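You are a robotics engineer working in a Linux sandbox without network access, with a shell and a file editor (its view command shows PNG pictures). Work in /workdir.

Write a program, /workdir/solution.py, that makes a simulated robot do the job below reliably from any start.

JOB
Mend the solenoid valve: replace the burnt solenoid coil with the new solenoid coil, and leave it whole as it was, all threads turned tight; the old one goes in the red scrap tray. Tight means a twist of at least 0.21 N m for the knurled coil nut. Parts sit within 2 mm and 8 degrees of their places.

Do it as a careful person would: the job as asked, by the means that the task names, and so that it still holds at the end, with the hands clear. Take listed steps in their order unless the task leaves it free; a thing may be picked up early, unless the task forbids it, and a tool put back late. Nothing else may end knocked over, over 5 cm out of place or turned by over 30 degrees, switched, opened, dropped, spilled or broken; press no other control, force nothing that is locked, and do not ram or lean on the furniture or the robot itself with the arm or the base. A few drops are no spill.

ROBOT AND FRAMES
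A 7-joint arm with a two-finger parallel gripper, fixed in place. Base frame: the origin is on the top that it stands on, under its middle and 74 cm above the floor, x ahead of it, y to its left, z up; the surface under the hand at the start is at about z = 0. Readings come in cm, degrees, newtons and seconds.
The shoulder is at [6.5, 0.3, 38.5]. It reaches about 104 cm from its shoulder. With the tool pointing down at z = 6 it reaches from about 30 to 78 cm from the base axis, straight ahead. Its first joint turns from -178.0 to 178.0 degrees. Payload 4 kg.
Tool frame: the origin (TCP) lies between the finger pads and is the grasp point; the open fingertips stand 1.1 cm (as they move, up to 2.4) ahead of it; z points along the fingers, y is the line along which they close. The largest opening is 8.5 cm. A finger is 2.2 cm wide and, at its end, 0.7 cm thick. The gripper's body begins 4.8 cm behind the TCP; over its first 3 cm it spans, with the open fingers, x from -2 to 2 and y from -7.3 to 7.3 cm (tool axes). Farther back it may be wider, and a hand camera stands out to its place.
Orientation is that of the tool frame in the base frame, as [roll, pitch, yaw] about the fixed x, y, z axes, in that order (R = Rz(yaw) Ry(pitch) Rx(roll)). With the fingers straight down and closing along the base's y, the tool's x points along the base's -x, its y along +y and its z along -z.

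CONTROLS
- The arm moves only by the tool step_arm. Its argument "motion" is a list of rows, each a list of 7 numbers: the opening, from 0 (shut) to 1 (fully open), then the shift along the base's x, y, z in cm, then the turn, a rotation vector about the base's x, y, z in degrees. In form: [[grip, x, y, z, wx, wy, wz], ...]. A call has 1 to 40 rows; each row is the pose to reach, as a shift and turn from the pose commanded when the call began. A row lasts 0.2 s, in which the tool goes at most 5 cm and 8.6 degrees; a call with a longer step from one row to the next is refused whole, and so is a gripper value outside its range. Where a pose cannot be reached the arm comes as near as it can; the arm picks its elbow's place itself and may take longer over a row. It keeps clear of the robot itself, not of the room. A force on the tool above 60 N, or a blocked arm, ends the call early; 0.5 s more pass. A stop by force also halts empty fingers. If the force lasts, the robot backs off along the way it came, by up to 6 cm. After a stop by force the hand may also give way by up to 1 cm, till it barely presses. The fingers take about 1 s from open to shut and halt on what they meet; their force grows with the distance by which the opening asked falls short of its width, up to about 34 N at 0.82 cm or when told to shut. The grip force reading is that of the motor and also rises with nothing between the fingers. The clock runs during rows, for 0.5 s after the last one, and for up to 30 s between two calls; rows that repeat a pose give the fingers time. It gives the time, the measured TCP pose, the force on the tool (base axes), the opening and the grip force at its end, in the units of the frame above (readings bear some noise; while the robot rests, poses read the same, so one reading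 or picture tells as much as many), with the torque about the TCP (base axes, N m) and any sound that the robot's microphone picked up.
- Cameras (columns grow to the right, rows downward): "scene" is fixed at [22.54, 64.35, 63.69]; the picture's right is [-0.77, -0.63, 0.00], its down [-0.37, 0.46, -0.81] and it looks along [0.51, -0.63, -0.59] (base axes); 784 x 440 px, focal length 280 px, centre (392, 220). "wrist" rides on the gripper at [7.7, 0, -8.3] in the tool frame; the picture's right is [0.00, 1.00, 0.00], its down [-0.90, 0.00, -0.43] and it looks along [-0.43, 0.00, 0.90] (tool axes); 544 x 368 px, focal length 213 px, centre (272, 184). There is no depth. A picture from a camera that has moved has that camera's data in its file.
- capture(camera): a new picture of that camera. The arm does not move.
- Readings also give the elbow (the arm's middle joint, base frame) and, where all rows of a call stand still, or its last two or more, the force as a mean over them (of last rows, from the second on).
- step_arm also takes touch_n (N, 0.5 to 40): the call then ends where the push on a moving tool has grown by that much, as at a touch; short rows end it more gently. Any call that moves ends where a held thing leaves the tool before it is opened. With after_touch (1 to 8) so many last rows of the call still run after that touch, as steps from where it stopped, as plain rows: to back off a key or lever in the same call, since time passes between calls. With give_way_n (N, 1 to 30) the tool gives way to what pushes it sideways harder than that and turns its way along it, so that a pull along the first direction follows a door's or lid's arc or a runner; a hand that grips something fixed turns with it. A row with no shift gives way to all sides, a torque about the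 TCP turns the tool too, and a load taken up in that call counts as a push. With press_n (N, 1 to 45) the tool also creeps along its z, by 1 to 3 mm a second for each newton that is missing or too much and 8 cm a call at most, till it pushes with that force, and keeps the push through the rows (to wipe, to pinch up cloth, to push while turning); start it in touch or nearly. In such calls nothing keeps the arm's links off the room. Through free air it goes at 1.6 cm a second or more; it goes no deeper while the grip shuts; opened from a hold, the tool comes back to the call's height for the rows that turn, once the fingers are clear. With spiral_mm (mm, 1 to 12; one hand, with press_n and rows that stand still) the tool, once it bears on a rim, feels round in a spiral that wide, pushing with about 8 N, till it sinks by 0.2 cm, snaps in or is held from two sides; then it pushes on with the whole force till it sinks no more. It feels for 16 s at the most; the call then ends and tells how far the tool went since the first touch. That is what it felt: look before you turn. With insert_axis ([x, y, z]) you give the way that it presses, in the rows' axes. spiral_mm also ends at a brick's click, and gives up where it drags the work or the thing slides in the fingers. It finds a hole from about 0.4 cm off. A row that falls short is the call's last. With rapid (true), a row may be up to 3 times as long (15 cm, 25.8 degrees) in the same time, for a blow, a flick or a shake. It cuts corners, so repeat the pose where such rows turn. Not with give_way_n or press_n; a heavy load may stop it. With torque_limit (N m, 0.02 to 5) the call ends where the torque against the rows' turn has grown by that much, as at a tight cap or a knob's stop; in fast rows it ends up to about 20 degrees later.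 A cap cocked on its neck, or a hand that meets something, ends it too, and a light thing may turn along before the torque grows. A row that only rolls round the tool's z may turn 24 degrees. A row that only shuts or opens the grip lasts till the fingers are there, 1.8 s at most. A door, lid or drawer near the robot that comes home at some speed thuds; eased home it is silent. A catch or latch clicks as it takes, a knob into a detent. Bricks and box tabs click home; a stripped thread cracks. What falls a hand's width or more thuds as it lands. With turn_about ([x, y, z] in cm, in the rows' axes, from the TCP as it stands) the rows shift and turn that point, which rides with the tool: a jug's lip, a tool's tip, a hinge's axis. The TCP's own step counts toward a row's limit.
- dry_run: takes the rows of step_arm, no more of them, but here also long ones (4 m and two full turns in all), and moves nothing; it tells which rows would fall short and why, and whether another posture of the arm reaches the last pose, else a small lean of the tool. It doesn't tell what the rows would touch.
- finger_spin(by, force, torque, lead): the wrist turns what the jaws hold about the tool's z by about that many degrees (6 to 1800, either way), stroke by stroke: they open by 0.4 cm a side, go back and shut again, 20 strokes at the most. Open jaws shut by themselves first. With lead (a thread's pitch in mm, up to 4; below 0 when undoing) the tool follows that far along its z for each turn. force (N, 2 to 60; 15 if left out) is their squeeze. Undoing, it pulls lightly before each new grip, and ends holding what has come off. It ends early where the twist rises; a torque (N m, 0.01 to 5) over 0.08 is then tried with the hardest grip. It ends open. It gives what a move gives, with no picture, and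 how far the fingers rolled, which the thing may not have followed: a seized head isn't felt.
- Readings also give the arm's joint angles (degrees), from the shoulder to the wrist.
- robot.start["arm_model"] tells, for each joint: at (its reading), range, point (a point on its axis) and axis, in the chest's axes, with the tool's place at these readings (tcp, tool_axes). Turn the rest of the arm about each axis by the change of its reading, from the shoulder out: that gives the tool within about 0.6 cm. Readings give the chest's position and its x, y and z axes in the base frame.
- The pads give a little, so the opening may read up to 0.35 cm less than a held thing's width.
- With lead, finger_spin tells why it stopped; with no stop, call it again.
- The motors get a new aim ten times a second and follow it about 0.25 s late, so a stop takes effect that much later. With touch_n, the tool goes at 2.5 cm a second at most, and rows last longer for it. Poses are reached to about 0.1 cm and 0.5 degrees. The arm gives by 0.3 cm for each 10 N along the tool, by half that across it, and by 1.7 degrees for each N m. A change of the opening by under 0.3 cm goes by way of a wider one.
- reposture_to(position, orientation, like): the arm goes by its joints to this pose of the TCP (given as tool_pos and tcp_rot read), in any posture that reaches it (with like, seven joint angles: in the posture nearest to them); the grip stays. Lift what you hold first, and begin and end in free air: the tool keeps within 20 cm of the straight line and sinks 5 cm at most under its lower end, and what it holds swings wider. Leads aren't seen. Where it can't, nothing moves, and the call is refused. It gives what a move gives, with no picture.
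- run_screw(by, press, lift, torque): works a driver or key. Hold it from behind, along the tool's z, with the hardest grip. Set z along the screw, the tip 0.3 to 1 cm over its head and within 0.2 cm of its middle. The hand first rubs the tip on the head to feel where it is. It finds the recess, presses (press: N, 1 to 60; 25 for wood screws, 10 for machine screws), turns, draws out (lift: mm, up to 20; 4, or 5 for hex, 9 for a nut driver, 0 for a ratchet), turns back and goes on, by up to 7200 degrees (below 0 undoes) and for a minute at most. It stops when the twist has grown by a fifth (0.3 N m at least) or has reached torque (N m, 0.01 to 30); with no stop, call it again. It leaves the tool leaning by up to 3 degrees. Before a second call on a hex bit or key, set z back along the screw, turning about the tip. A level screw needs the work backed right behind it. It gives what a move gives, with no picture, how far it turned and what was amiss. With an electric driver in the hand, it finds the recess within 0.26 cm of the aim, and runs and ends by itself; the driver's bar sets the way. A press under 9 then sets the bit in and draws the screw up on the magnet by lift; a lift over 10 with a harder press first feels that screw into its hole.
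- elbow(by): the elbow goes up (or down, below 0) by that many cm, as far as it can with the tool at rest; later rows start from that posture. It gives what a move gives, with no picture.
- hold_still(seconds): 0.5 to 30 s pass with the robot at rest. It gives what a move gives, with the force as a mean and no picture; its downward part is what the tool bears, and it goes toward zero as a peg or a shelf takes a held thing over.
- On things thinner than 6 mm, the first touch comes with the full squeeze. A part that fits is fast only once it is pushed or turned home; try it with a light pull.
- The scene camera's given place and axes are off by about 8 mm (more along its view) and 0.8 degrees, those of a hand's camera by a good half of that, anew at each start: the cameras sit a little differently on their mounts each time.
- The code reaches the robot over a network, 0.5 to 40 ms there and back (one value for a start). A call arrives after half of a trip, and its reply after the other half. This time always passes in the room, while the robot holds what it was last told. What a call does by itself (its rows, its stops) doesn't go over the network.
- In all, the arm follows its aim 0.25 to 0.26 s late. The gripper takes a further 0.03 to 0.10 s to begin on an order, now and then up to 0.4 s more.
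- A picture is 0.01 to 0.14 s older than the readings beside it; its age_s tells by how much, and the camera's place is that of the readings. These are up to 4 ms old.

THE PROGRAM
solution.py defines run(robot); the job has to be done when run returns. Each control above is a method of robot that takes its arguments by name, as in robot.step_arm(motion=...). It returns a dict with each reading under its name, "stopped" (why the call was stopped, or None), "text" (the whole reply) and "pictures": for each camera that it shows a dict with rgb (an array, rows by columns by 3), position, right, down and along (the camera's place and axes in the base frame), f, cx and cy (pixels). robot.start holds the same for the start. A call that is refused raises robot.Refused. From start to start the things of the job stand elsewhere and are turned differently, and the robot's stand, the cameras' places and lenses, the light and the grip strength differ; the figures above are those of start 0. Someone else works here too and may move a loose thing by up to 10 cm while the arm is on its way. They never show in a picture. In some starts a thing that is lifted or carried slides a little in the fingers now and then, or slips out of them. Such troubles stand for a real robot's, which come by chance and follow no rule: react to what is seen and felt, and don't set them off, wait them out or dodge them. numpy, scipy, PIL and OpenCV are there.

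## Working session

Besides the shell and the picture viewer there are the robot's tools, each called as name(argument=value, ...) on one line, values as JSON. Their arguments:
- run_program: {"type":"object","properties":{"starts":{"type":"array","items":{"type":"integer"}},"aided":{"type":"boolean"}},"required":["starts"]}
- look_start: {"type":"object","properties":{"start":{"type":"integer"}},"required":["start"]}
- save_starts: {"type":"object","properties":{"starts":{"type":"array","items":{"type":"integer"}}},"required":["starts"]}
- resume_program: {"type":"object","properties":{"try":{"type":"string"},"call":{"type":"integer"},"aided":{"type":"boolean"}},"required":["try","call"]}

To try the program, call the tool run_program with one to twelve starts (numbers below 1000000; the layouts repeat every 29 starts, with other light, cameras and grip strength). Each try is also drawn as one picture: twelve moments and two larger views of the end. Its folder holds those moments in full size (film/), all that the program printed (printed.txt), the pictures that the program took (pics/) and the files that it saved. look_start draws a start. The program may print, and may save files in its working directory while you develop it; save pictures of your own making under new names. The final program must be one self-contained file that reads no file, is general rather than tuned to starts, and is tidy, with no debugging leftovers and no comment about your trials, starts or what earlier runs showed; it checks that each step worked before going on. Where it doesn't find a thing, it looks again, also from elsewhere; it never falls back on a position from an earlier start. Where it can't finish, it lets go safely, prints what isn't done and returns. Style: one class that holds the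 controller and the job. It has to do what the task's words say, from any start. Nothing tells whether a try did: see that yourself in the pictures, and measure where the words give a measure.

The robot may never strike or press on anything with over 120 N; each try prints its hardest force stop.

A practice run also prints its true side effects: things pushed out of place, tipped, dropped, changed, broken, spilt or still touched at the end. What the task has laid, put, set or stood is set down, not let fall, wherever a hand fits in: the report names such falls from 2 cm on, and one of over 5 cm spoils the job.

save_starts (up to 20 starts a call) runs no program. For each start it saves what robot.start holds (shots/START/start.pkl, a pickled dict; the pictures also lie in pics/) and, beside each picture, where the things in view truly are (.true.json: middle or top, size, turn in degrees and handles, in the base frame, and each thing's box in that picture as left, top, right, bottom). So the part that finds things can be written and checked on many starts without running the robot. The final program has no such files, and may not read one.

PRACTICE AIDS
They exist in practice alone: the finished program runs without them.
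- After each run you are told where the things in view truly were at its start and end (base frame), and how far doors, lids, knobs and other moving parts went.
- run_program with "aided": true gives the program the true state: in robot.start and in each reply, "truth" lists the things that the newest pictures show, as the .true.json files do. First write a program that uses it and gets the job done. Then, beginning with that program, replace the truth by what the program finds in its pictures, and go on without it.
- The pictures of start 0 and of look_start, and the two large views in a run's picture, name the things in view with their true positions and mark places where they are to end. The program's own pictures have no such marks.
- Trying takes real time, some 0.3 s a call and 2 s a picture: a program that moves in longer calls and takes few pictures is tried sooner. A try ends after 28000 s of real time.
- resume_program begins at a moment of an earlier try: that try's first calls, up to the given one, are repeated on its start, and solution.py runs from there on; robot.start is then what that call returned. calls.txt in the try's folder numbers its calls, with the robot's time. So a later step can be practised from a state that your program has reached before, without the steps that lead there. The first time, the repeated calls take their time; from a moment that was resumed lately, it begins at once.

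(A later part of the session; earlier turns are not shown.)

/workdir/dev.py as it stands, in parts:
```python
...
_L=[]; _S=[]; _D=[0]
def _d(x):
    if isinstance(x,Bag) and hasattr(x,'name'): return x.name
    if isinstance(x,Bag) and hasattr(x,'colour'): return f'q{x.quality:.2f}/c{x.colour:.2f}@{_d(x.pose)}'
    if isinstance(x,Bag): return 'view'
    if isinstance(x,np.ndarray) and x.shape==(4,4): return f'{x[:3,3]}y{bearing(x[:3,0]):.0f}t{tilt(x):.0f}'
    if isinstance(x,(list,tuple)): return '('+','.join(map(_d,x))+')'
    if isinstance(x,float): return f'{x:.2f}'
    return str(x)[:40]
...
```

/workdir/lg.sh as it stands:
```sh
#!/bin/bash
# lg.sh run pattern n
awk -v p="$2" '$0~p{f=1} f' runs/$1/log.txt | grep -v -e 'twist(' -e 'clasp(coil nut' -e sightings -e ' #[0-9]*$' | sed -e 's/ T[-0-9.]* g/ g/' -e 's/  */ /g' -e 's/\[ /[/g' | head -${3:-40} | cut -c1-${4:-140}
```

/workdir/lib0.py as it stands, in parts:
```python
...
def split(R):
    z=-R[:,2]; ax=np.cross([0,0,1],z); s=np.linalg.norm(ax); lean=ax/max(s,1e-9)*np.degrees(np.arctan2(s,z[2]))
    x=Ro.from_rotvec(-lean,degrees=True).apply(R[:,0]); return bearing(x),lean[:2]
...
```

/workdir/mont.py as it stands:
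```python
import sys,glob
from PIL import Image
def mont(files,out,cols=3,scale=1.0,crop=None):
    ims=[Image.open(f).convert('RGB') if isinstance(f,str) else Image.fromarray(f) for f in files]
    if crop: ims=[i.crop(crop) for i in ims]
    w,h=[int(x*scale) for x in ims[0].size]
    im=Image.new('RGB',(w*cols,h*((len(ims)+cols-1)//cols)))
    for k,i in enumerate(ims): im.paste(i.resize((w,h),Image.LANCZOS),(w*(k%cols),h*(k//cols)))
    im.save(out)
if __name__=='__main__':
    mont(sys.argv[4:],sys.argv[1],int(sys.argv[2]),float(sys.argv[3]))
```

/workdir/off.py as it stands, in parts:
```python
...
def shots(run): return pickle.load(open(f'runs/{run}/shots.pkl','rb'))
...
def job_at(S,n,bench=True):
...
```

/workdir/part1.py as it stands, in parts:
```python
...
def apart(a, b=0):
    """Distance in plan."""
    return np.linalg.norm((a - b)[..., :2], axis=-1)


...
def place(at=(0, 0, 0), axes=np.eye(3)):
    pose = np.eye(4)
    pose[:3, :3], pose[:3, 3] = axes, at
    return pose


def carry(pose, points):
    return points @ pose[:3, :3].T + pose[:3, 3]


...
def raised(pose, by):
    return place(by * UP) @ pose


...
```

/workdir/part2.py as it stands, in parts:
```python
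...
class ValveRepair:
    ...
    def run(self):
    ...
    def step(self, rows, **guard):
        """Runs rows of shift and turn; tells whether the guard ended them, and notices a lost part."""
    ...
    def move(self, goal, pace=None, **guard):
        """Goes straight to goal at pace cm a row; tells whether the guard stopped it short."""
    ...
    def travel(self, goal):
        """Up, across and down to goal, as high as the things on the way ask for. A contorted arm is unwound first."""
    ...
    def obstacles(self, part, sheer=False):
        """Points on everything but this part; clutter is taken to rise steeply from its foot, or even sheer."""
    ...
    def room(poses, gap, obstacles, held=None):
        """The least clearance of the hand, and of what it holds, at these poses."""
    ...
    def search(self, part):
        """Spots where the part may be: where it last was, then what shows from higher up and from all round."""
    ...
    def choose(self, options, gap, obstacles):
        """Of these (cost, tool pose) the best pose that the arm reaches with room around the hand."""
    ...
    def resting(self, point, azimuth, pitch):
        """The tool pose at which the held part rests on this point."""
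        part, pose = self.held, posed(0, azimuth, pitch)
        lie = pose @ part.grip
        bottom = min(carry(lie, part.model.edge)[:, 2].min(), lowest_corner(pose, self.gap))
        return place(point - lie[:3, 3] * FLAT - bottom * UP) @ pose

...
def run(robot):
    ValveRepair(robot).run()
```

```bash
cd /workdir; cp part1.py part1_v5.py; cp part2.py part2_v5.py; cat part1.py part2.py > solution.py; python3 -c "import solution; print(solution.run)"; grep -n -i "truth\|open(\|pickle\|print(" solution.py
```

```text
<function run at 0x7f46255bdc60>
505:            print(f'Stopped: {trouble}. Not done: {"; ".join(step[0] for step in steps)}.')
533:            print(f'The hand could not be taken clear: {trouble}.')
671:    def note_footprint(self, thing, pose):
762:        self.note_footprint(BODY, self.valve)
887:        self.note_footprint(part.model, part.pose)
```

run_program(starts=[1000,1001,1002,1003,1004,1005,1006,1007,1008,1009,1010,1011])

```text
start 1000: the program ran to its end; ended at 630 s after 323 calls; force stops 0; side effects: none; picture: runs/039_start1000/film.png
truly, at the start (base frame, cm): solenoid coil middle [34.7, 40.4, 2.2], turned -69.0 degrees; coil spacer middle [19.0, 53.0, 10.3], turned 90.0 degrees; solenoid coil middle [19.5, 53.0, 12.8], turned 90.0 degrees; knurled coil nut middle [19.0, 53.0, 15.8], turned 90.0 degrees; burnt solenoid coil middle [19.5, 53.0, 7.7], turned 90.0 degrees; red scrap tray top [16.0, 80.0, 0.4], turned 90.0 degrees; leaflet middle [-8.7, 45.7, 13.3], turned 84.0 degrees
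truly, at the end (base frame, cm): solenoid coil middle [19.4, 53.0, 7.7], turned 89.0 degrees; solenoid coil middle [19.5, 53.0, 12.8], turned 90.0 degrees; knurled coil nut middle [19.0, 53.0, 15.8], turned -179.0 degrees; burnt solenoid coil middle [16.0, 79.5, 2.6], turned 168.0 degrees; red scrap tray top [16.0, 80.0, 0.4], turned 90.0 degrees; leaflet middle [-8.7, 45.7, 13.3], turned 84.0 degrees; scrap tray middle [16.0, 80.0, 1.5], turned 90.0 degrees

start 1001: the program ran to its end; ended at 650 s after 341 calls; force stops 0; side effects: none; picture: runs/039_start1001/film.png
truly, at the start (base frame, cm): solenoid coil middle [36.8, 34.9, 2.2], turned 21.0 degrees; coil spacer middle [29.0, 53.0, 10.3], turned 90.0 degrees; solenoid coil middle [29.5, 53.0, 12.8], turned 90.0 degrees; knurled coil nut middle [29.0, 53.0, 15.8], turned 90.0 degrees; burnt solenoid coil middle [29.5, 53.0, 7.7], turned 90.0 degrees; red scrap tray top [26.0, 80.0, 0.4], turned 90.0 degrees; leaflet middle [3.6, 52.1, 13.3], turned 103.0 degrees
truly, at the end (base frame, cm): solenoid coil middle [29.5, 53.0, 7.7], turned 90.0 degrees; solenoid coil middle [29.5, 53.0, 12.8], turned 90.0 degrees; knurled coil nut middle [29.0, 53.0, 15.8], turned 171.0 degrees; burnt solenoid coil middle [26.1, 80.0, 2.6], turned 170.0 degrees; red scrap tray top [26.0, 80.0, 0.4], turned 90.0 degrees; leaflet middle [3.6, 52.1, 13.3], turned 103.0 degrees; scrap tray middle [26.0, 80.0, 1.5], turned 90.0 degrees

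start 1002: the program ran to its end; ended at 625 s after 317 calls; force stops 0; side effects: none; picture: runs/039_start1002/film.png
truly, at the start (base frame, cm): solenoid coil middle [37.6, 31.7, 2.2], turned 90.0 degrees; coil spacer middle [43.0, 21.0, 10.3], turned 0.0 degrees; solenoid coil middle [43.0, 20.5, 12.8], turned 0.0 degrees; knurled coil nut middle [43.0, 21.0, 15.8], turned 0.0 degrees; burnt solenoid coil middle [43.0, 20.5, 7.7], turned 0.0 degrees; red scrap tray top [70.0, 24.0, 0.4], turned 0.0 degrees
truly, at the end (base frame, cm): solenoid coil middle [43.0, 20.5, 7.7], turned 0.0 degrees; coil spacer middle [43.0, 21.0, 10.2], turned -1.0 degrees; solenoid coil middle [43.0, 20.5, 12.8], turned 0.0 degrees; knurled coil nut middle [43.0, 21.0, 15.8], turned 75.0 degrees; burnt solenoid coil middle [70.4, 24.2, 2.6], turned 109.0 degrees; red scrap tray top [70.0, 24.0, 0.4], turned 0.0 degrees; leaflet middle [50.2, 47.8, 13.3], turned -8.0 degrees; scrap tray middle [70.0, 24.0, 1.5], turned 0.0 degrees

start 1003: the program ran to its end; ended at 785 s after 417 calls; force stops 0; side effects: none; picture: runs/039_start1003/film.png
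truly, at the start (base frame, cm): solenoid coil middle [32.8, 34.8, 2.2], turned -104.0 degrees; coil spacer middle [29.0, 53.0, 10.3], turned 90.0 degrees; solenoid coil middle [29.5, 53.0, 12.8], turned 90.0 degrees; knurled coil nut middle [29.0, 53.0, 15.8], turned 90.0 degrees; burnt solenoid coil middle [29.5, 53.0, 7.7], turned 90.0 degrees; red scrap tray top [26.0, 80.0, 0.4], turned 90.0 degrees
truly, at the end (base frame, cm): solenoid coil middle [29.5, 53.0, 7.7], turned 93.0 degrees; coil spacer middle [29.0, 53.0, 10.2], turned 83.0 degrees; solenoid coil middle [29.5, 53.0, 12.8], turned 90.0 degrees; knurled coil nut middle [29.0, 53.0, 15.8], turned 172.0 degrees; burnt solenoid coil middle [26.0, 79.7, 2.6], turned 161.0 degrees; red scrap tray top [26.0, 80.0, 0.4], turned 90.0 degrees; leaflet middle [0.0, 52.0, 13.3], turned 92.0 degrees; scrap tray middle [26.0, 80.0, 1.5], turned 90.0 degrees

start 1004: the program ran to its end; ended at 702 s after 394 calls; force stops 0; side effects: none; picture: runs/039_start1004/film.png
truly, at the start (base frame, cm): solenoid coil middle [37.1, 26.3, 2.2], turned 142.0 degrees; coil spacer middle [29.0, 43.0, 10.3], turned 90.0 degrees; solenoid coil middle [29.5, 43.0, 12.8], turned 90.0 degrees; knurled coil nut middle [29.0, 43.0, 15.8], turned 90.0 degrees; burnt solenoid coil middle [29.5, 43.0, 7.7], turned 90.0 degrees; red scrap tray top [26.0, 70.0, 0.4], turned 90.0 degrees; leaflet middle [-2.9, 44.1, 13.3], turned 90.0 degrees
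truly, at the end (base frame, cm): solenoid coil middle [29.4, 43.0, 7.7], turned 90.0 degrees; solenoid coil middle [29.5, 43.0, 12.8], turned 90.0 degrees; knurled coil nut middle [29.0, 43.0, 15.8], turned 168.0 degrees; burnt solenoid coil middle [25.8, 69.9, 2.6], turned 160.0 degrees; red scrap tray top [26.0, 70.0, 0.4], turned 90.0 degrees; leaflet middle [-2.9, 44.1, 13.3], turned 90.0 degrees; scrap tray middle [26.0, 70.0, 1.5], turned 90.0 degrees

start 1005: the program ran to its end; ended at 746 s after 393 calls; force stops 0; side effects: none; picture: runs/039_start1005/film.png
truly, at the start (base frame, cm): solenoid coil middle [30.7, 32.1, 2.2], turned -112.0 degrees; coil spacer middle [29.0, 53.0, 10.3], turned 90.0 degrees; solenoid coil middle [29.5, 53.0, 12.8], turned 90.0 degrees; knurled coil nut middle [29.0, 53.0, 15.8], turned 90.0 degrees; burnt solenoid coil middle [29.5, 53.0, 7.7], turned 90.0 degrees; red scrap tray top [26.0, 80.0, 0.4], turned 90.0 degrees; leaflet middle [-5.0, 50.7, 13.3], turned 72.0 degrees
truly, at the end (base frame, cm): solenoid coil middle [29.4, 53.0, 7.7], turned 90.0 degrees; solenoid coil middle [29.5, 53.0, 12.8], turned 90.0 degrees; knurled coil nut middle [29.0, 53.0, 15.8], turned 171.0 degrees; burnt solenoid coil middle [25.7, 79.2, 2.6], turned 163.0 degrees; red scrap tray top [26.0, 80.0, 0.4], turned 90.0 degrees; scrap tray middle [26.0, 80.0, 1.5], turned 90.0 degrees; leaflet middle [-5.0, 50.7, 13.3], turned 72.0 degrees

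start 1006: the program ran to its end; ended at 650 s after 333 calls; force stops 0; side effects: none; picture: runs/039_start1006/film.png
truly, at the start (base frame, cm): solenoid coil middle [21.9, 81.9, 2.2], turned 173.0 degrees; coil spacer middle [26.0, 52.0, 10.3], turned -90.0 degrees; solenoid coil middle [25.5, 52.0, 12.8], turned -90.0 degrees; knurled coil nut middle [26.0, 52.0, 15.8], turned -90.0 degrees; burnt solenoid coil middle [25.5, 52.0, 7.7], turned -90.0 degrees; red scrap tray top [29.0, 25.0, 0.4], turned -90.0 degrees; scrap tray middle [29.0, 25.0, 1.5], turned -90.0 degrees
truly, at the end (base frame, cm): solenoid coil middle [25.5, 52.0, 7.7], turned -91.0 degrees; coil spacer middle [26.0, 52.0, 10.2], turned -90.0 degrees; solenoid coil middle [25.5, 52.0, 12.8], turned -90.0 degrees; knurled coil nut middle [26.0, 52.0, 15.8], turned -5.0 degrees; burnt solenoid coil middle [29.2, 25.4, 2.6], turned 130.0 degrees; red scrap tray top [29.0, 25.0, 0.4], turned -90.0 degrees; leaflet middle [56.2, 62.7, 13.3], turned -99.0 degrees; scrap tray middle [29.0, 25.0, 1.5], turned -90.0 degrees

start 1007: the program ran to its end; ended at 655 s after 337 calls; force stops 0; side effects: none; picture: runs/039_start1007/film.png
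truly, at the start (base frame, cm): solenoid coil middle [41.0, 36.8, 2.2], turned -20.0 degrees; coil spacer middle [34.0, 48.0, 10.3], turned 90.0 degrees; solenoid coil middle [34.5, 48.0, 12.8], turned 90.0 degrees; knurled coil nut middle [34.0, 48.0, 15.8], turned 90.0 degrees; burnt solenoid coil middle [34.5, 48.0, 7.7], turned 90.0 degrees; red scrap tray top [31.0, 75.0, 0.4], turned 90.0 degrees
truly, at the end (base frame, cm): solenoid coil middle [34.4, 48.0, 7.7], turned 92.0 degrees; solenoid coil middle [34.5, 48.0, 12.8], turned 90.0 degrees; knurled coil nut middle [34.0, 48.0, 15.8], turned 170.0 degrees; burnt solenoid coil middle [30.8, 74.8, 2.6], turned 158.0 degrees; red scrap tray top [31.0, 75.0, 0.4], turned 90.0 degrees; leaflet middle [1.3, 48.6, 13.3], turned 95.0 degrees; scrap tray middle [31.0, 75.0, 1.5], turned 90.0 degrees

start 1008: the program ran to its end; ended at 697 s after 368 calls; force stops 0; side effects: none; picture: runs/039_start1008/film.png
truly, at the start (base frame, cm): solenoid coil middle [47.8, 21.9, 2.2], turned -32.0 degrees; coil spacer middle [34.0, 48.0, 10.3], turned 90.0 degrees; solenoid coil middle [34.5, 48.0, 12.8], turned 90.0 degrees; knurled coil nut middle [34.0, 48.0, 15.8], turned 90.0 degrees; burnt solenoid coil middle [34.5, 48.0, 7.7], turned 90.0 degrees; red scrap tray top [31.0, 75.0, 0.4], turned 90.0 degrees
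truly, at the end (base frame, cm): solenoid coil middle [34.5, 48.0, 7.7], turned 90.0 degrees; solenoid coil middle [34.5, 48.0, 12.8], turned 90.0 degrees; knurled coil nut middle [34.0, 48.0, 15.8], turned 166.0 degrees; burnt solenoid coil middle [30.8, 75.2, 2.6], turned 157.0 degrees; red scrap tray top [31.0, 75.0, 0.4], turned 90.0 degrees; leaflet middle [0.9, 46.5, 13.3], turned 99.0 degrees; scrap tray middle [31.0, 75.0, 1.5], turned 90.0 degrees

start 1009: the program ran to its end; ended at 617 s after 313 calls; force stops 0; side effects: none; picture: runs/039_start1009/film.png
truly, at the start (base frame, cm): solenoid coil middle [43.1, 48.0, 2.2], turned 171.0 degrees; coil spacer middle [29.0, 53.0, 10.3], turned 90.0 degrees; solenoid coil middle [29.5, 53.0, 12.8], turned 90.0 degrees; knurled coil nut middle [29.0, 53.0, 15.8], turned 90.0 degrees; burnt solenoid coil middle [29.5, 53.0, 7.7], turned 90.0 degrees; red scrap tray top [26.0, 80.0, 0.4], turned 90.0 degrees; leaflet middle [3.3, 46.8, 13.3], turned 97.0 degrees
truly, at the end (base frame, cm): solenoid coil middle [29.5, 53.0, 7.7], turned 91.0 degrees; coil spacer middle [29.0, 53.0, 10.2], turned 90.0 degrees; solenoid coil middle [29.5, 53.0, 12.8], turned 89.0 degrees; knurled coil nut middle [29.0, 53.0, 15.8], turned 174.0 degrees; burnt solenoid coil middle [26.0, 80.2, 2.6], turned 163.0 degrees; red scrap tray top [26.0, 80.0, 0.4], turned 90.0 degrees; leaflet middle [3.3, 46.8, 13.3], turned 97.0 degrees; scrap tray middle [26.0, 80.0, 1.5], turned 90.0 degrees

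start 1010: the program ran to its end; ended at 615 s after 313 calls; force stops 0; side effects: none; picture: runs/039_start1010/film.png
truly, at the start (base frame, cm): solenoid coil middle [51.1, -28.1, 2.2], turned 128.0 degrees; coil spacer middle [53.0, -19.0, 10.3], turned 0.0 degrees; solenoid coil middle [53.0, -19.5, 12.8], turned 0.0 degrees; knurled coil nut middle [53.0, -19.0, 15.8], turned 0.0 degrees; burnt solenoid coil middle [53.0, -19.5, 7.7], turned 0.0 degrees; red scrap tray top [80.0, -16.0, 0.4], turned 0.0 degrees; leaflet middle [45.5, 14.2, 13.3], turned 17.0 degrees
truly, at the end (base frame, cm): solenoid coil middle [53.0, -19.5, 7.7], turned 1.0 degrees; coil spacer middle [53.0, -19.0, 10.2], turned 0.0 degrees; solenoid coil middle [53.0, -19.5, 12.8], turned 0.0 degrees; knurled coil nut middle [53.0, -19.0, 15.8], turned 90.0 degrees; burnt solenoid coil middle [80.0, -16.0, 2.6], turned 79.0 degrees; red scrap tray top [80.0, -16.0, 0.4], turned 0.0 degrees; leaflet middle [45.5, 14.2, 13.3], turned 17.0 degrees; scrap tray middle [80.0, -16.0, 1.5], turned 0.0 degrees

start 1011: the program ran to its end; ended at 597 s after 305 calls; force stops 0; side effects: none; picture: runs/039_start1011/film.png
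truly, at the start (base frame, cm): solenoid coil middle [39.5, 29.5, 2.2], turned -79.0 degrees; coil spacer middle [34.0, 48.0, 10.3], turned 90.0 degrees; solenoid coil middle [34.5, 48.0, 12.8], turned 90.0 degrees; knurled coil nut middle [34.0, 48.0, 15.8], turned 90.0 degrees; burnt solenoid coil middle [34.5, 48.0, 7.7], turned 90.0 degrees; red scrap tray top [31.0, 75.0, 0.4], turned 90.0 degrees; leaflet middle [9.2, 58.6, 13.3], turned 78.0 degrees
truly, at the end (base frame, cm): solenoid coil middle [34.5, 48.0, 7.7], turned 90.0 degrees; solenoid coil middle [34.5, 48.0, 12.8], turned 90.0 degrees; knurled coil nut middle [34.0, 48.0, 15.8], turned 154.0 degrees; burnt solenoid coil middle [30.9, 75.0, 2.6], turned 159.0 degrees; red scrap tray top [31.0, 75.0, 0.4], turned 90.0 degrees; leaflet middle [9.2, 58.6, 13.3], turned 78.0 degrees; scrap tray middle [31.0, 75.0, 1.5], turned 90.0 degrees
```

```bash
cd /workdir; for d in runs/039_*; do echo "$d printed=[$(cat $d/printed.txt)] spins=$(grep -c finger_spin $d/calls.txt) holds=$(grep -c hold_still $d/calls.txt) $(grep finger_spin $d/calls.txt | tr '\n' ';')"; done; ls runs/039_start1003; tail -5 runs/039_start1003/calls.txt; ls runs/039_start1003/pics | tail -4
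```

```text
runs/039_start1000 printed=[] spins=1 holds=1 311 613.5 s finger_spin;
runs/039_start1001 printed=[] spins=1 holds=0 330 632.9 s finger_spin;
runs/039_start1002 printed=[] spins=1 holds=0 306 607.8 s finger_spin;
runs/039_start1003 printed=[] spins=1 holds=3 406 768.3 s finger_spin;
runs/039_start1004 printed=[] spins=1 holds=2 383 686.4 s finger_spin;
runs/039_start1005 printed=[] spins=1 holds=4 379 729.9 s finger_spin;
runs/039_start1006 printed=[] spins=1 holds=0 322 635.0 s finger_spin;
runs/039_start1007 printed=[] spins=1 holds=2 326 637.8 s finger_spin;
runs/039_start1008 printed=[] spins=1 holds=1 357 680.0 s finger_spin;
runs/039_start1009 printed=[] spins=1 holds=0 302 599.4 s finger_spin;
runs/039_start1010 printed=[] spins=1 holds=0 302 598.0 s finger_spin;
runs/039_start1011 printed=[] spins=1 holds=1 294 580.6 s finger_spin;
calls.txt
film
film.png
pics
printed.txt
solution.py
413 777.7 s capture
414 782.5 s step_arm
415 782.5 s capture
416 784.0 s step_arm
417 785.2 s step_arm
465_wrist.json
465_wrist.png
467_wrist.json
467_wrist.png
```

View /workdir/runs/039_start1003/film.png

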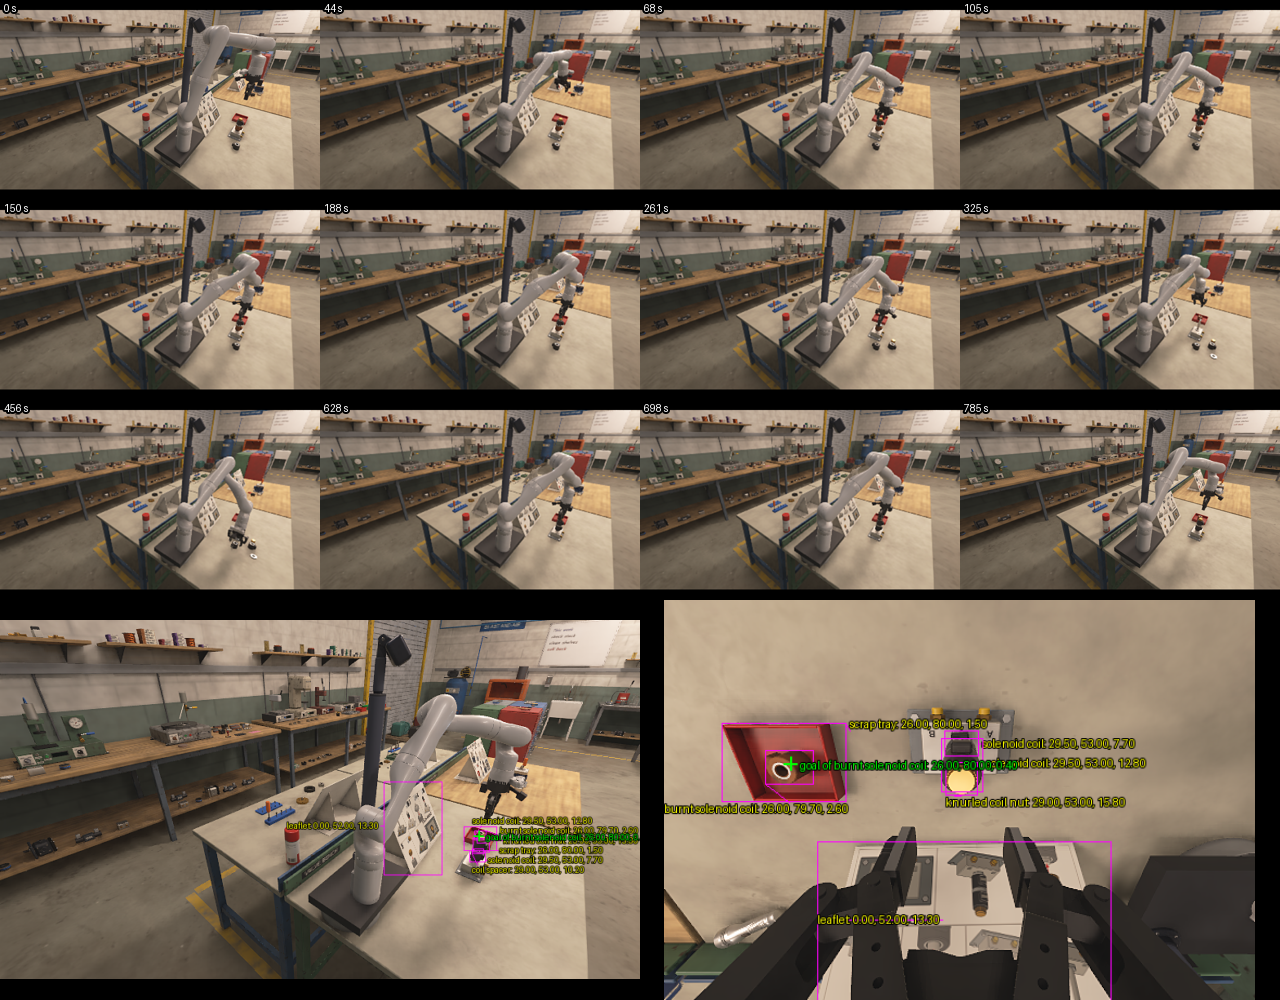

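```bash
cd /workdir; cp solution.py final_v5.py; cat fault.py; echo ------; cat fault2.py
```

```text
import random as _rnd
def _main(job):
    rs=_rnd.Random(int(job.robot.start['pictures']['wrist']['rgb'].astype(int).sum())+_SEED)
    budget={p.name:1 for p in rs.sample(job.parts,_NDROP)}
    plain=job.step
    def step(rows,**g):
        p=job.held
        if p and budget.get(p.name) and not g and len(rows)>5 and np.abs(np.array(rows)[-1,:3]).max()>3:
            k=rs.randrange(1,len(rows)-2)
            z=p.pose[2,3]+rows[k][2]
            if z>_ZMIN and rs.random()<_P and not (apart(p.pose[:3,3]+np.array(rows[k][:3]),job.stem)<0.6 and z<17.5):
                budget[p.name]-=1
                m=[[0.,*map(float,r)] for r in rows[:k]]+[[1.,*map(float,r)] for r in rows[k:k+3]]
                job.reading=job.robot.step_arm(motion=m)
                job.reading=job.robot.step_arm(motion=[[1.]+[0.]*6]*3)
                _L.append(f"{job.reading['time']:6.1f} DROP {p.name} {_d(job.tool)}")
                return plain(np.zeros((2,6)))
        return plain(rows,**g)
    job.step=step
    job.run()
------

import random as _rnd
def _main(job):
    rs=_rnd.Random(int(job.robot.start['pictures']['wrist']['rgb'].astype(int).sum())+_SEED)
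    todo={p.name for p in rs.sample([job.nut,job.upper,job.new],2)}
    lower,hover=job.lower,job.hover
    def lw(pose):
        p=job.held
        if p.name not in todo: return lower(pose)
        todo.discard(p.name)
        spot=(pose@p.grip)[:3,3]*FLAT
        job.travel(raised(pose,12))
        job.move(raised(job.resting(spot,bearing(spot),rs.choice([55,62])),rs.choice([1,3,6,9])))
        job.reading=job.robot.step_arm(motion=[[1.]+[0.]*6]*3)
        job.reading=job.robot.step_arm(motion=[[1.,0,0,k,0,0,0] for k in (2,4,6,8,8)])
        _L.append(f"{job.reading['time']:6.1f} DROP {p.name} {_d(job.tool)}")
        job.step(np.zeros((2,6)))
    def hv(part):
        if part.name in todo and part is job.new: job.park()
        return hover(part)
    job.lower,job.hover=lw,hv
    job.run()
```

```bash
cd /workdir; cat > fault3.py <<'E'

import random as _rnd
def _main(job):
    rs=_rnd.Random(int(job.robot.start['pictures']['wrist']['rgb'].astype(int).sum())+_SEED)
    todo={job.nut.name, rs.choice([job.upper.name,job.spacer.name])}
    hover=job.hover
    def hv(p):
        if p.name not in todo: return hover(p)
        todo.discard(p.name)
        spot=carry(job.valve,np.array([rs.choice([1,1,-1])*(5.6+p.radius+rs.random()*1.2),rs.uniform(-4,4),0]))
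        opts=[(rs.random(),job.resting(spot,a,0)) for a in range(0,360,10)]
        pose=raised(job.choose(opts,job.gap+3,job.obstacles(p)),1.0)
        job.travel(raised(pose,20))
        job.move(pose,pace=0.6,touch_n=5)
        job.reading=job.robot.step_arm(motion=[[(job.gap+1.5)/8.5]+[0.]*6]*3)
        job.reading=job.robot.step_arm(motion=[[(job.gap)/8.5,0,0,k,0,0,0] for k in (2,4,6,9,12,15,18,18)])
        _L.append(f"{job.reading['time']:6.1f} DROP {p.name} {_d(job.tool)} {carry(np.linalg.inv(job.valve),spot)}")
        job.step(np.zeros((2,6)))
    job.hover=hv
    job.run()
E
(cat part1.py part2.py dev.py fault3.py; echo '_SEED=1') > solution.py
```

```text
(no output)
```

run_program(starts=[103,104,105,106,107,108,109,110], aided=true)

```text
start 103: the program ran to its end; ended at 795 s after 430 calls; force stops 0; side effects: none; picture: runs/040_start103/film.png
truly, at the start (base frame, cm): solenoid coil middle [37.6, 31.7, 2.2], turned 90.0 degrees; coil spacer middle [43.0, 21.0, 10.3], turned 0.0 degrees; solenoid coil middle [43.0, 20.5, 12.8], turned 0.0 degrees; knurled coil nut middle [43.0, 21.0, 15.8], turned 0.0 degrees; burnt solenoid coil middle [43.0, 20.5, 7.7], turned 0.0 degrees; red scrap tray top [70.0, 24.0, 0.4], turned 0.0 degrees; scrap tray middle [70.0, 24.0, 1.5], turned 0.0 degrees
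truly, at the end (base frame, cm): solenoid coil middle [43.0, 20.5, 7.7], turned 4.0 degrees; coil spacer middle [43.0, 21.0, 10.2], turned 0.0 degrees; solenoid coil middle [43.0, 20.5, 12.8], turned 0.0 degrees; knurled coil nut middle [43.0, 21.0, 15.8], turned 119.0 degrees; burnt solenoid coil middle [70.5, 24.0, 2.6], turned 109.0 degrees; red scrap tray top [70.0, 24.0, 0.4], turned 0.0 degrees; leaflet middle [50.1, 47.8, 13.3], turned -8.0 degrees; scrap tray middle [70.0, 24.0, 1.5], turned 0.0 degrees
real 862 troubles ['spacer slipped out of t', 'coil nut slipped out of']

start 104: the program ran to its end; ended at 995 s after 520 calls; force stops 0; side effects: none; picture: runs/040_start104/film.png
truly, at the start (base frame, cm): solenoid coil middle [32.8, 34.8, 2.2], turned -104.0 degrees; coil spacer middle [29.0, 53.0, 10.3], turned 90.0 degrees; solenoid coil middle [29.5, 53.0, 12.8], turned 90.0 degrees; knurled coil nut middle [29.0, 53.0, 15.8], turned 90.0 degrees; burnt solenoid coil middle [29.5, 53.0, 7.7], turned 90.0 degrees; red scrap tray top [26.0, 80.0, 0.4], turned 90.0 degrees; leaflet middle [0.0, 52.0, 13.3], turned 92.0 degrees
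truly, at the end (base frame, cm): solenoid coil middle [29.5, 53.0, 7.7], turned 90.0 degrees; solenoid coil middle [29.5, 53.0, 12.8], turned 90.0 degrees; knurled coil nut middle [29.0, 53.0, 15.8], turned 89.0 degrees; burnt solenoid coil middle [25.7, 79.9, 2.6], turned 158.0 degrees; red scrap tray top [26.0, 80.0, 0.4], turned 90.0 degrees; leaflet middle [0.0, 52.0, 13.3], turned 92.0 degrees; scrap tray middle [26.0, 80.0, 1.5], turned 90.0 degrees
real 1014 troubles ['new coil slipped out of', 'sound coil slipped out ', 'sound coil slipped out ', 'sound coil slipped out ', 'coil nut slipped out of']

start 105: the program ran to its end; ended at 766 s after 402 calls; force stops 0; side effects: none; picture: runs/040_start105/film.png
truly, at the start (base frame, cm): solenoid coil middle [37.1, 26.3, 2.2], turned 142.0 degrees; coil spacer middle [29.0, 43.0, 10.3], turned 90.0 degrees; solenoid coil middle [29.5, 43.0, 12.8], turned 90.0 degrees; knurled coil nut middle [29.0, 43.0, 15.8], turned 90.0 degrees; burnt solenoid coil middle [29.5, 43.0, 7.7], turned 90.0 degrees; red scrap tray top [26.0, 70.0, 0.4], turned 90.0 degrees; leaflet middle [-2.8, 44.1, 13.3], turned 90.0 degrees
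truly, at the end (base frame, cm): solenoid coil middle [29.4, 43.0, 7.7], turned 90.0 degrees; coil spacer middle [29.0, 42.9, 10.2], turned -111.0 degrees; solenoid coil middle [29.5, 43.0, 12.8], turned 90.0 degrees; knurled coil nut middle [29.0, 43.0, 15.8], turned 167.0 degrees; burnt solenoid coil middle [26.2, 70.0, 2.6], turned 157.0 degrees; red scrap tray top [26.0, 70.0, 0.4], turned 90.0 degrees; leaflet middle [-2.8, 44.1, 13.3], turned 90.0 degrees; scrap tray middle [26.0, 70.0, 1.5], turned 90.0 degrees
real 794 troubles ['coil nut slipped out of', 'spacer slipped out of t', 'coil nut slipped out of']

start 106: the program ran to its end; ended at 781 s after 404 calls; force stops 0; side effects: none; picture: runs/040_start106/film.png
truly, at the start (base frame, cm): solenoid coil middle [30.7, 32.1, 2.2], turned -112.0 degrees; coil spacer middle [29.0, 53.0, 10.3], turned 90.0 degrees; solenoid coil middle [29.5, 53.0, 12.8], turned 90.0 degrees; knurled coil nut middle [29.0, 53.0, 15.8], turned 90.0 degrees; burnt solenoid coil middle [29.5, 53.0, 7.7], turned 90.0 degrees; red scrap tray top [26.0, 80.0, 0.4], turned 90.0 degrees
truly, at the end (base frame, cm): solenoid coil middle [29.5, 53.1, 7.7], turned 94.0 degrees; solenoid coil middle [29.5, 53.0, 12.8], turned 90.0 degrees; knurled coil nut middle [29.0, 53.0, 15.8], turned -19.0 degrees; burnt solenoid coil middle [25.9, 79.6, 2.6], turned 163.0 degrees; red scrap tray top [26.0, 80.0, 0.4], turned 90.0 degrees; scrap tray middle [26.0, 80.0, 1.5], turned 90.0 degrees; leaflet middle [-5.0, 50.7, 13.3], turned 72.0 degrees
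real 859 troubles ['spacer slipped out of t', 'sound coil slipped out ', 'coil nut slipped out of']

start 107: the program ran to its end; ended at 900 s after 460 calls; force stops 0; side effects: none; picture: runs/040_start107/film.png
truly, at the start (base frame, cm): solenoid coil middle [21.9, 81.9, 2.2], turned 173.0 degrees; coil spacer middle [26.0, 52.0, 10.3], turned -90.0 degrees; solenoid coil middle [25.5, 52.0, 12.8], turned -90.0 degrees; knurled coil nut middle [26.0, 52.0, 15.8], turned -90.0 degrees; burnt solenoid coil middle [25.5, 52.0, 7.7], turned -90.0 degrees; red scrap tray top [29.0, 25.0, 0.4], turned -90.0 degrees; scrap tray middle [29.0, 25.0, 1.5], turned -90.0 degrees
truly, at the end (base frame, cm): solenoid coil middle [25.6, 52.0, 7.7], turned -92.0 degrees; coil spacer middle [26.0, 52.0, 10.2], turned -90.0 degrees; solenoid coil middle [25.5, 52.0, 12.8], turned -90.0 degrees; knurled coil nut middle [26.0, 52.0, 15.8], turned -155.0 degrees; burnt solenoid coil middle [29.6, 25.3, 2.6], turned 137.0 degrees; red scrap tray top [29.0, 25.0, 0.4], turned -90.0 degrees; leaflet middle [56.2, 62.7, 13.3], turned -99.0 degrees; scrap tray middle [29.0, 25.0, 1.5], turned -90.0 degrees
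real 997 troubles ['sound coil slipped out ', 'sound coil slipped out ', 'coil nut slipped out of']

start 108: the program ran to its end; ended at 735 s after 371 calls; force stops 0; side effects: none; picture: runs/040_start108/film.png
truly, at the start (base frame, cm): solenoid coil middle [41.0, 36.8, 2.2], turned -20.0 degrees; coil spacer middle [34.0, 48.0, 10.3], turned 90.0 degrees; solenoid coil middle [34.5, 48.0, 12.8], turned 90.0 degrees; knurled coil nut middle [34.0, 48.0, 15.8], turned 90.0 degrees; burnt solenoid coil middle [34.5, 48.0, 7.7], turned 90.0 degrees; red scrap tray top [31.0, 75.0, 0.4], turned 90.0 degrees; leaflet middle [1.3, 48.6, 13.3], turned 95.0 degrees
truly, at the end (base frame, cm): solenoid coil middle [34.5, 48.0, 7.7], turned 87.0 degrees; coil spacer middle [34.0, 48.0, 10.2], turned 90.0 degrees; solenoid coil middle [34.5, 48.0, 12.8], turned 90.0 degrees; knurled coil nut middle [34.0, 48.0, 15.8], turned 6.0 degrees; burnt solenoid coil middle [30.9, 75.1, 2.6], turned 154.0 degrees; red scrap tray top [31.0, 75.0, 0.4], turned 90.0 degrees; leaflet middle [1.3, 48.6, 13.3], turned 95.0 degrees; scrap tray middle [31.0, 75.0, 1.5], turned 90.0 degrees
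real 747 troubles ['sound coil slipped out ', 'coil nut slipped out of']

start 109: the program ran to its end; ended at 750 s after 400 calls; force stops 0; side effects: none; picture: runs/040_start109/film.png
truly, at the start (base frame, cm): solenoid coil middle [47.8, 21.9, 2.2], turned -32.0 degrees; coil spacer middle [34.0, 48.0, 10.3], turned 90.0 degrees; solenoid coil middle [34.5, 48.0, 12.8], turned 90.0 degrees; knurled coil nut middle [34.0, 48.0, 15.8], turned 90.0 degrees; burnt solenoid coil middle [34.5, 48.0, 7.7], turned 90.0 degrees; red scrap tray top [31.0, 75.0, 0.4], turned 90.0 degrees
truly, at the end (base frame, cm): solenoid coil middle [34.5, 48.0, 7.7], turned 90.0 degrees; solenoid coil middle [34.5, 48.0, 12.8], turned 90.0 degrees; knurled coil nut middle [34.0, 48.0, 15.8], turned 159.0 degrees; burnt solenoid coil middle [30.9, 74.9, 2.6], turned 161.0 degrees; red scrap tray top [31.0, 75.0, 0.4], turned 90.0 degrees; leaflet middle [0.9, 46.5, 13.3], turned 99.0 degrees; scrap tray middle [31.0, 75.0, 1.5], turned 90.0 degrees
real 818 troubles ['fingers missed the new ', 'new coil slipped out of', 'spacer slipped out of t', 'coil nut slipped out of']

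start 110: the program ran to its end; ended at 841 s after 441 calls; force stops 0; side effects: none; picture: runs/040_start110/film.png
truly, at the start (base frame, cm): solenoid coil middle [43.1, 48.0, 2.2], turned 171.0 degrees; coil spacer middle [29.0, 53.0, 10.3], turned 90.0 degrees; solenoid coil middle [29.5, 53.0, 12.8], turned 90.0 degrees; knurled coil nut middle [29.0, 53.0, 15.8], turned 90.0 degrees; burnt solenoid coil middle [29.5, 53.0, 7.7], turned 90.0 degrees; red scrap tray top [26.0, 80.0, 0.4], turned 90.0 degrees; leaflet middle [3.3, 46.8, 13.3], turned 97.0 degrees
truly, at the end (base frame, cm): solenoid coil middle [29.5, 53.0, 7.7], turned 90.0 degrees; solenoid coil middle [29.5, 53.0, 12.8], turned 90.0 degrees; knurled coil nut middle [29.0, 53.0, 15.8], turned 133.0 degrees; burnt solenoid coil middle [26.0, 80.2, 2.6], turned 163.0 degrees; red scrap tray top [26.0, 80.0, 0.4], turned 90.0 degrees; leaflet middle [3.3, 46.8, 13.3], turned 97.0 degrees; scrap tray middle [26.0, 80.0, 1.5], turned 90.0 degrees
real 852 troubles ['spacer slipped out of t', 'coil nut slipped out of', 'fingers met something o', 'fingers met something o', 'fingers met something o']
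```

```bash
cd /workdir; cp final_v5.py solution.py; grep -h DROP runs/040_*/log.txt | sed 's/  */ /g' | cut -c1-110; ./lg.sh 040_start110 'DROP coil nut' 60 140 | grep -v -e close_look -e look_at -e 'find(' -e fetch; echo; grep -n "!!" runs/040_start109/log.txt | head -4 | cut -c1-170
```

```text
 394.7 DROP spacer [43.91 12.42 21.32]y-80t180 [8.63 1.02 0. ]
 536.1 DROP coil nut [44.07 28.35 21.77]y-50t180 [-7.41 1.11 0. ]
 613.6 DROP sound coil [36.93 52.46 22.84]y-10t180 [ 7.99 -0.75 0. ]
 792.8 DROP coil nut [21.01 53. 21.27]y-40t180 [-8.15 0.12 0. ]
 375.4 DROP spacer [20.68 43.63 21.46]y-180t180 [-8.38 0.76 0. ]
 519.1 DROP coil nut [21.72 42.49 21.55]y-40t180 [-7.33 -0.42 0. ]
 434.4 DROP sound coil [37.39 56.92 22.77]y-20t180 [8.44 3.88 0. ]
 546.5 DROP coil nut [36.77 49.58 21.58]y-160t180 [ 7.74 -3.37 0. ]
 459.8 DROP sound coil [17.67 53.9 22.79]y-150t180 [ 8.37 -2.09 0. ]
 653.1 DROP coil nut [18.19 52.49 21.58]y40t180 [ 7.89 -0.66 0. ]
 429.8 DROP sound coil [26.32 50.08 22.5 ]y30t180 [-7.88 1.8 0. ]
 515.0 DROP coil nut [42.34 50.14 21.57]y150t180 [8.04 2.28 0. ]
 423.5 DROP spacer [42. 46.61 21.29]y0t180 [ 8.1 -1.34 0. ]
 376.8 DROP spacer [37.11 52.26 21.37]y0t180 [ 7.85 -0.8 0. ]
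 517.1 DROP coil nut [36.05 52.3 21.65]y130t180 [ 7.1 -0.56 0. ]
 517.1 DROP coil nut [36.05 52.3 21.65]y130t180 [7.1 -0.56 0. ]
 520.7 recover() -> 
 522.2 screw_on() -> !!InterruptedError('the fingers met something on their way to the coil nut') 
 522.2 seen_on_stem(coil nut) -> False [36.02 52.34 19.77]y129t0
 522.2 move() -> False [36.13 52.21 25.06]y130t180 F[0.9, -0.3, 0.2] g5.08 0.1 q[50, 49, -22, 63, 17, 71, 59]
 528.8 move() -> False [29.07 53.06 23.52]y-0t180 F[0.4, -0.2, 0.8] g5.08 0.1 q[72, 45, 10, 72, -8, 64, -61]
 532.2 move() -> False [28.92 52.96 35.99]y45t180 F[0.3, -0.3, 0.1] g5.08 0.1 q[66, 39, -2, 58, 1, 82, -22]
 538.8 take(coil nut) -> !!InterruptedError('the fingers met something on their way to the coil nut') [36.68 52.61 0.85]y1t0
 538.8 choose() -> [36.67 52.61 2.65]y50t180 
 540.6 move() -> False [36.59 52.59 7.66]y50t180 F[0.9, -0.7, 0.2] g5.22 0.0 q[59, 61, -2, 69, 2, 50, -11]
 547.4 move() -> True [36.76 52.48 3.38]y50t180 F[-0.8, -2.4, 1.0] g5.22 0.2 q[59, 65, -2, 68, 2, 46, -11]
 551.6 recover() -> 
 552.5 screw_on() -> !!InterruptedError('the fingers met something on their way to the coil nut') 
 552.5 seen_on_stem(coil nut) -> False [36.68 52.61 0.85]y1t0
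 552.5 move() -> False [36.58 52.5 21.99]y50t180 F[0.0, 0.9, -0.1] g5.22 0.1 q[58, 50, -3, 64, 2, 66, -11]
 556.6 move() -> False [29.26 53.09 23.47]y-0t180 F[-0.3, 0.0, -0.1] g5.22 0.1 q[71, 45, 9, 72, -8, 64, -61]
 562.6 take(coil nut) -> !!InterruptedError('the fingers met something on their way to the coil nut') [36.64 52.61 0.85]y-2t0
 562.6 choose() -> [36.63 52.59 2.65]y-60t180 
 567.0 move() -> False [36.68 52.67 7.5 ]y-60t180 F[0.8, -0.4, -0.3] g5.22 0.0 q[70, 62, 21, 70, -24, 52, -104]
 573.7 move() -> True [36.55 52.99 3.26]y-60t180 F[2.4, 1.2, -1.3] g5.22 0.1 q[70, 67, 20, 68, -25, 50, -104]
 577.8 recover() -> 
 578.7 move() -> False [36.53 52.79 7.45]y-60t180 F[-0.1, 0.3, -0.2] g5.22 0.1 q[70, 62, 21, 69, -24, 53, -105]
 579.9 screw_on() -> !!InterruptedError('the fingers met something on their way to the coil nut') 
 579.9 seen_on_stem(coil nut) -> False [36.64 52.61 0.85]y-2t0
 579.9 move() -> False [36.46 52.85 22.02]y-60t180 F[0.1, 0.8, -0.4] g5.22 0.0 q[71, 51, 24, 64, -20, 69, -108]
 584.1 move() -> False [29.06 53.09 23.37]y0t180 F[-0.4, 0.7, 1.1] g5.22 0.1 q[71, 45, 9, 72, -7, 64, -61]
 590.2 take(coil nut) -> !!InterruptedError('the fingers met something on their way to the coil nut') [36.65 52.64 0.85]y-2t0
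 590.2 choose() -> [36.64 52.59 2.65]y130t180 
 595.7 move() -> True [36.64 52.74 4.42]y130t180 F[1.4, 1.5, 1.3] g5.22 0.0 q[51, 66, -18, 68, 23, 49, 56]
 599.5 recover() -> 
 600.5 screw_on() -> 
 600.5 seen_on_stem(coil nut) -> False [36.65 52.64 0.85]y-2t0
 600.5 move() -> False [36.65 52.71 22.14]y130t180 F[1.0, -0.5, 0.4] g5.22 0.0 q[50, 52, -22, 63, 19, 68, 59]
 606.5 move() -> False [28.85 52.9 23.46]y0t180 F[1.3, -0.5, 0.0] g5.22 0.0 q[71, 44, 9, 72, -7, 63, -62]
 612.6 take(coil nut) -> [36.78 52.64 5.8 ]y2t0
 612.6 choose() -> [37.2 52.52 2.91]y170t152 
 619.9 move() -> False [37.35 52.53 3.01]y170t152 F[0.5, -0.4, 0.0] g5.22 0.0 q[36, 83, -39, 44, 16, 73, 116]
 625.6 move() -> False [37.37 52.53 7.87]y170t152 F[0.6, -0.7, 0.1] g2.98 43.7 q[36, 79, -40, 45, 15, 76, 114]
 627.5 park() -> 
 627.5 gauge() -> True [36.78 52.64 5.62]y0t1 grip [-0.53 -0. 2.26]y168t151 gap 2.98
 627.5 choose() -> [44.36 40.04 2.96]y-3t151 
 627.5 lower([44.36 40.04 2.96]y-3t151) -> [44.36 40.01 9.01]y-3t151 F[0.3, 0.3, 0.4] g4.69 0.0 q[84, 58, 38, 103, -17, 14, -52]
 635.8 move() -> True [44.35 40.01 2.9 ]y-3t151 F[0.0, -0.2, 0.0] g2.98 43.9 q[82, 65, 34, 101, -19, 9, -54]

138: 292.1 put_on(new coil) -> !!InterruptedError('the fingers missed the new coil') 
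139: 292.1  fetch(new coil) -> !!InterruptedError('the fingers missed the new coil') 
145: 296.4   take(new coil) -> !!InterruptedError('the fingers missed the new coil') [48.06 22.34  2.14]y-122t0
149: 309.1    clasp(new coil) -> !!InterruptedError('the fingers missed the new coil') [48.07 22.42  5.11]y-122t180 F[0.3, 0.5, 0.3] T-0.01 g6.38 0.0 q[44, 54, 25, 102, -
```

```bash
cd /workdir; cat > t38.py <<'E'
from off import *
import glob,re
for run in sorted(glob.glob('runs/040_*')):
    L=open(run+'/log.txt').read().split('\n'); S=shots(run[5:])
    for i,l in enumerate(L):
        m=re.match(r'\s*[\d.]+\s+take\((.*?)\) -> (!!)?',l)
        if not m or 'choose' not in L[i+1]: continue
        c=re.search(r'\[(.*?)\]y(-?\d+)t(\d+)',L[i+1]); p=np.array(c.group(1).split(),float)
        n=int(next(x for x in L[i:] if '#' in x).split('#')[1])
        if apart(p,S[n]['valve'][:3,3])>11: continue
        job,_=job_at(S,n,False); job.bare[:]=1
        part=next(q for q in job.parts if q.name==m.group(1))
        pose=place(p,S[n]['R']); gap=2*part.radius+2.2
        print(run[9:],part.name,carry(np.linalg.inv(job.valve),p),'t',c.group(3),'room %.2f'%job.room([raised(pose,r) for r in (0,2,5,9)],gap,job.obstacles(part)),'fine %.2f'%job.room([raised(pose,r) for r in np.arange(0,9,.5)],gap,job.obstacles(part)),l.split('->')[1][:45] if m.group(2) else '')
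E
python3 t38.py
```

```text
start103 spacer [8.55 1.11 2.45] t 180 room 0.60 fine 0.60 
start103 coil nut [-7.46  1.17  2.65] t 180 room 0.14 fine 0.14 
start104 sound coil [ 7.11 -0.65  5.69] t 180 room 0.15 fine 0.15  !!InterruptedError('the sound coil slipped o
start104 sound coil [ 7.46 -0.86  3.79] t 180 room 0.24 fine 0.24 
start104 coil nut [-8.1   0.19  2.65] t 180 room 0.42 fine 0.42 
start105 spacer [-8.3   0.9   2.45] t 180 room 0.49 fine 0.49 
start105 coil nut [-7.33 -0.38  2.65] t 180 room 0.14 fine 0.14 
start106 sound coil [7.49 4.19 3.79] t 180 room 0.99 fine 0.99 
start106 coil nut [ 7.64 -3.47  2.65] t 180 room 0.34 fine 0.34 
start107 sound coil [ 7.42 -2.89  3.79] t 180 room 0.82 fine 0.82 
start107 coil nut [ 7.85 -1.09  2.65] t 180 room 0.25 fine 0.25 
start108 sound coil [-8.22  1.74  3.79] t 180 room 1.46 fine 1.46 
start108 coil nut [8.18 2.28 2.65] t 180 room 0.47 fine 0.47 
start109 spacer [ 8.05 -1.45  2.45] t 180 room 0.36 fine 0.36 
start110 spacer [ 7.88 -0.88  2.45] t 180 room 0.11 fine 0.11 
start110 coil nut [ 7.68 -0.41  2.65] t 180 room -0.10 fine -0.10  !!InterruptedError('the fingers met somethin
start110 coil nut [ 7.64 -0.43  2.65] t 180 room -0.20 fine -0.20  !!InterruptedError('the fingers met somethin
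start110 coil nut [ 7.65 -0.43  2.65] t 180 room -0.23 fine -0.23  !!InterruptedError('the fingers met somethin
start110 coil nut [ 8.21 -0.5   2.91] t 152 room 0.17 fine 0.17 
```

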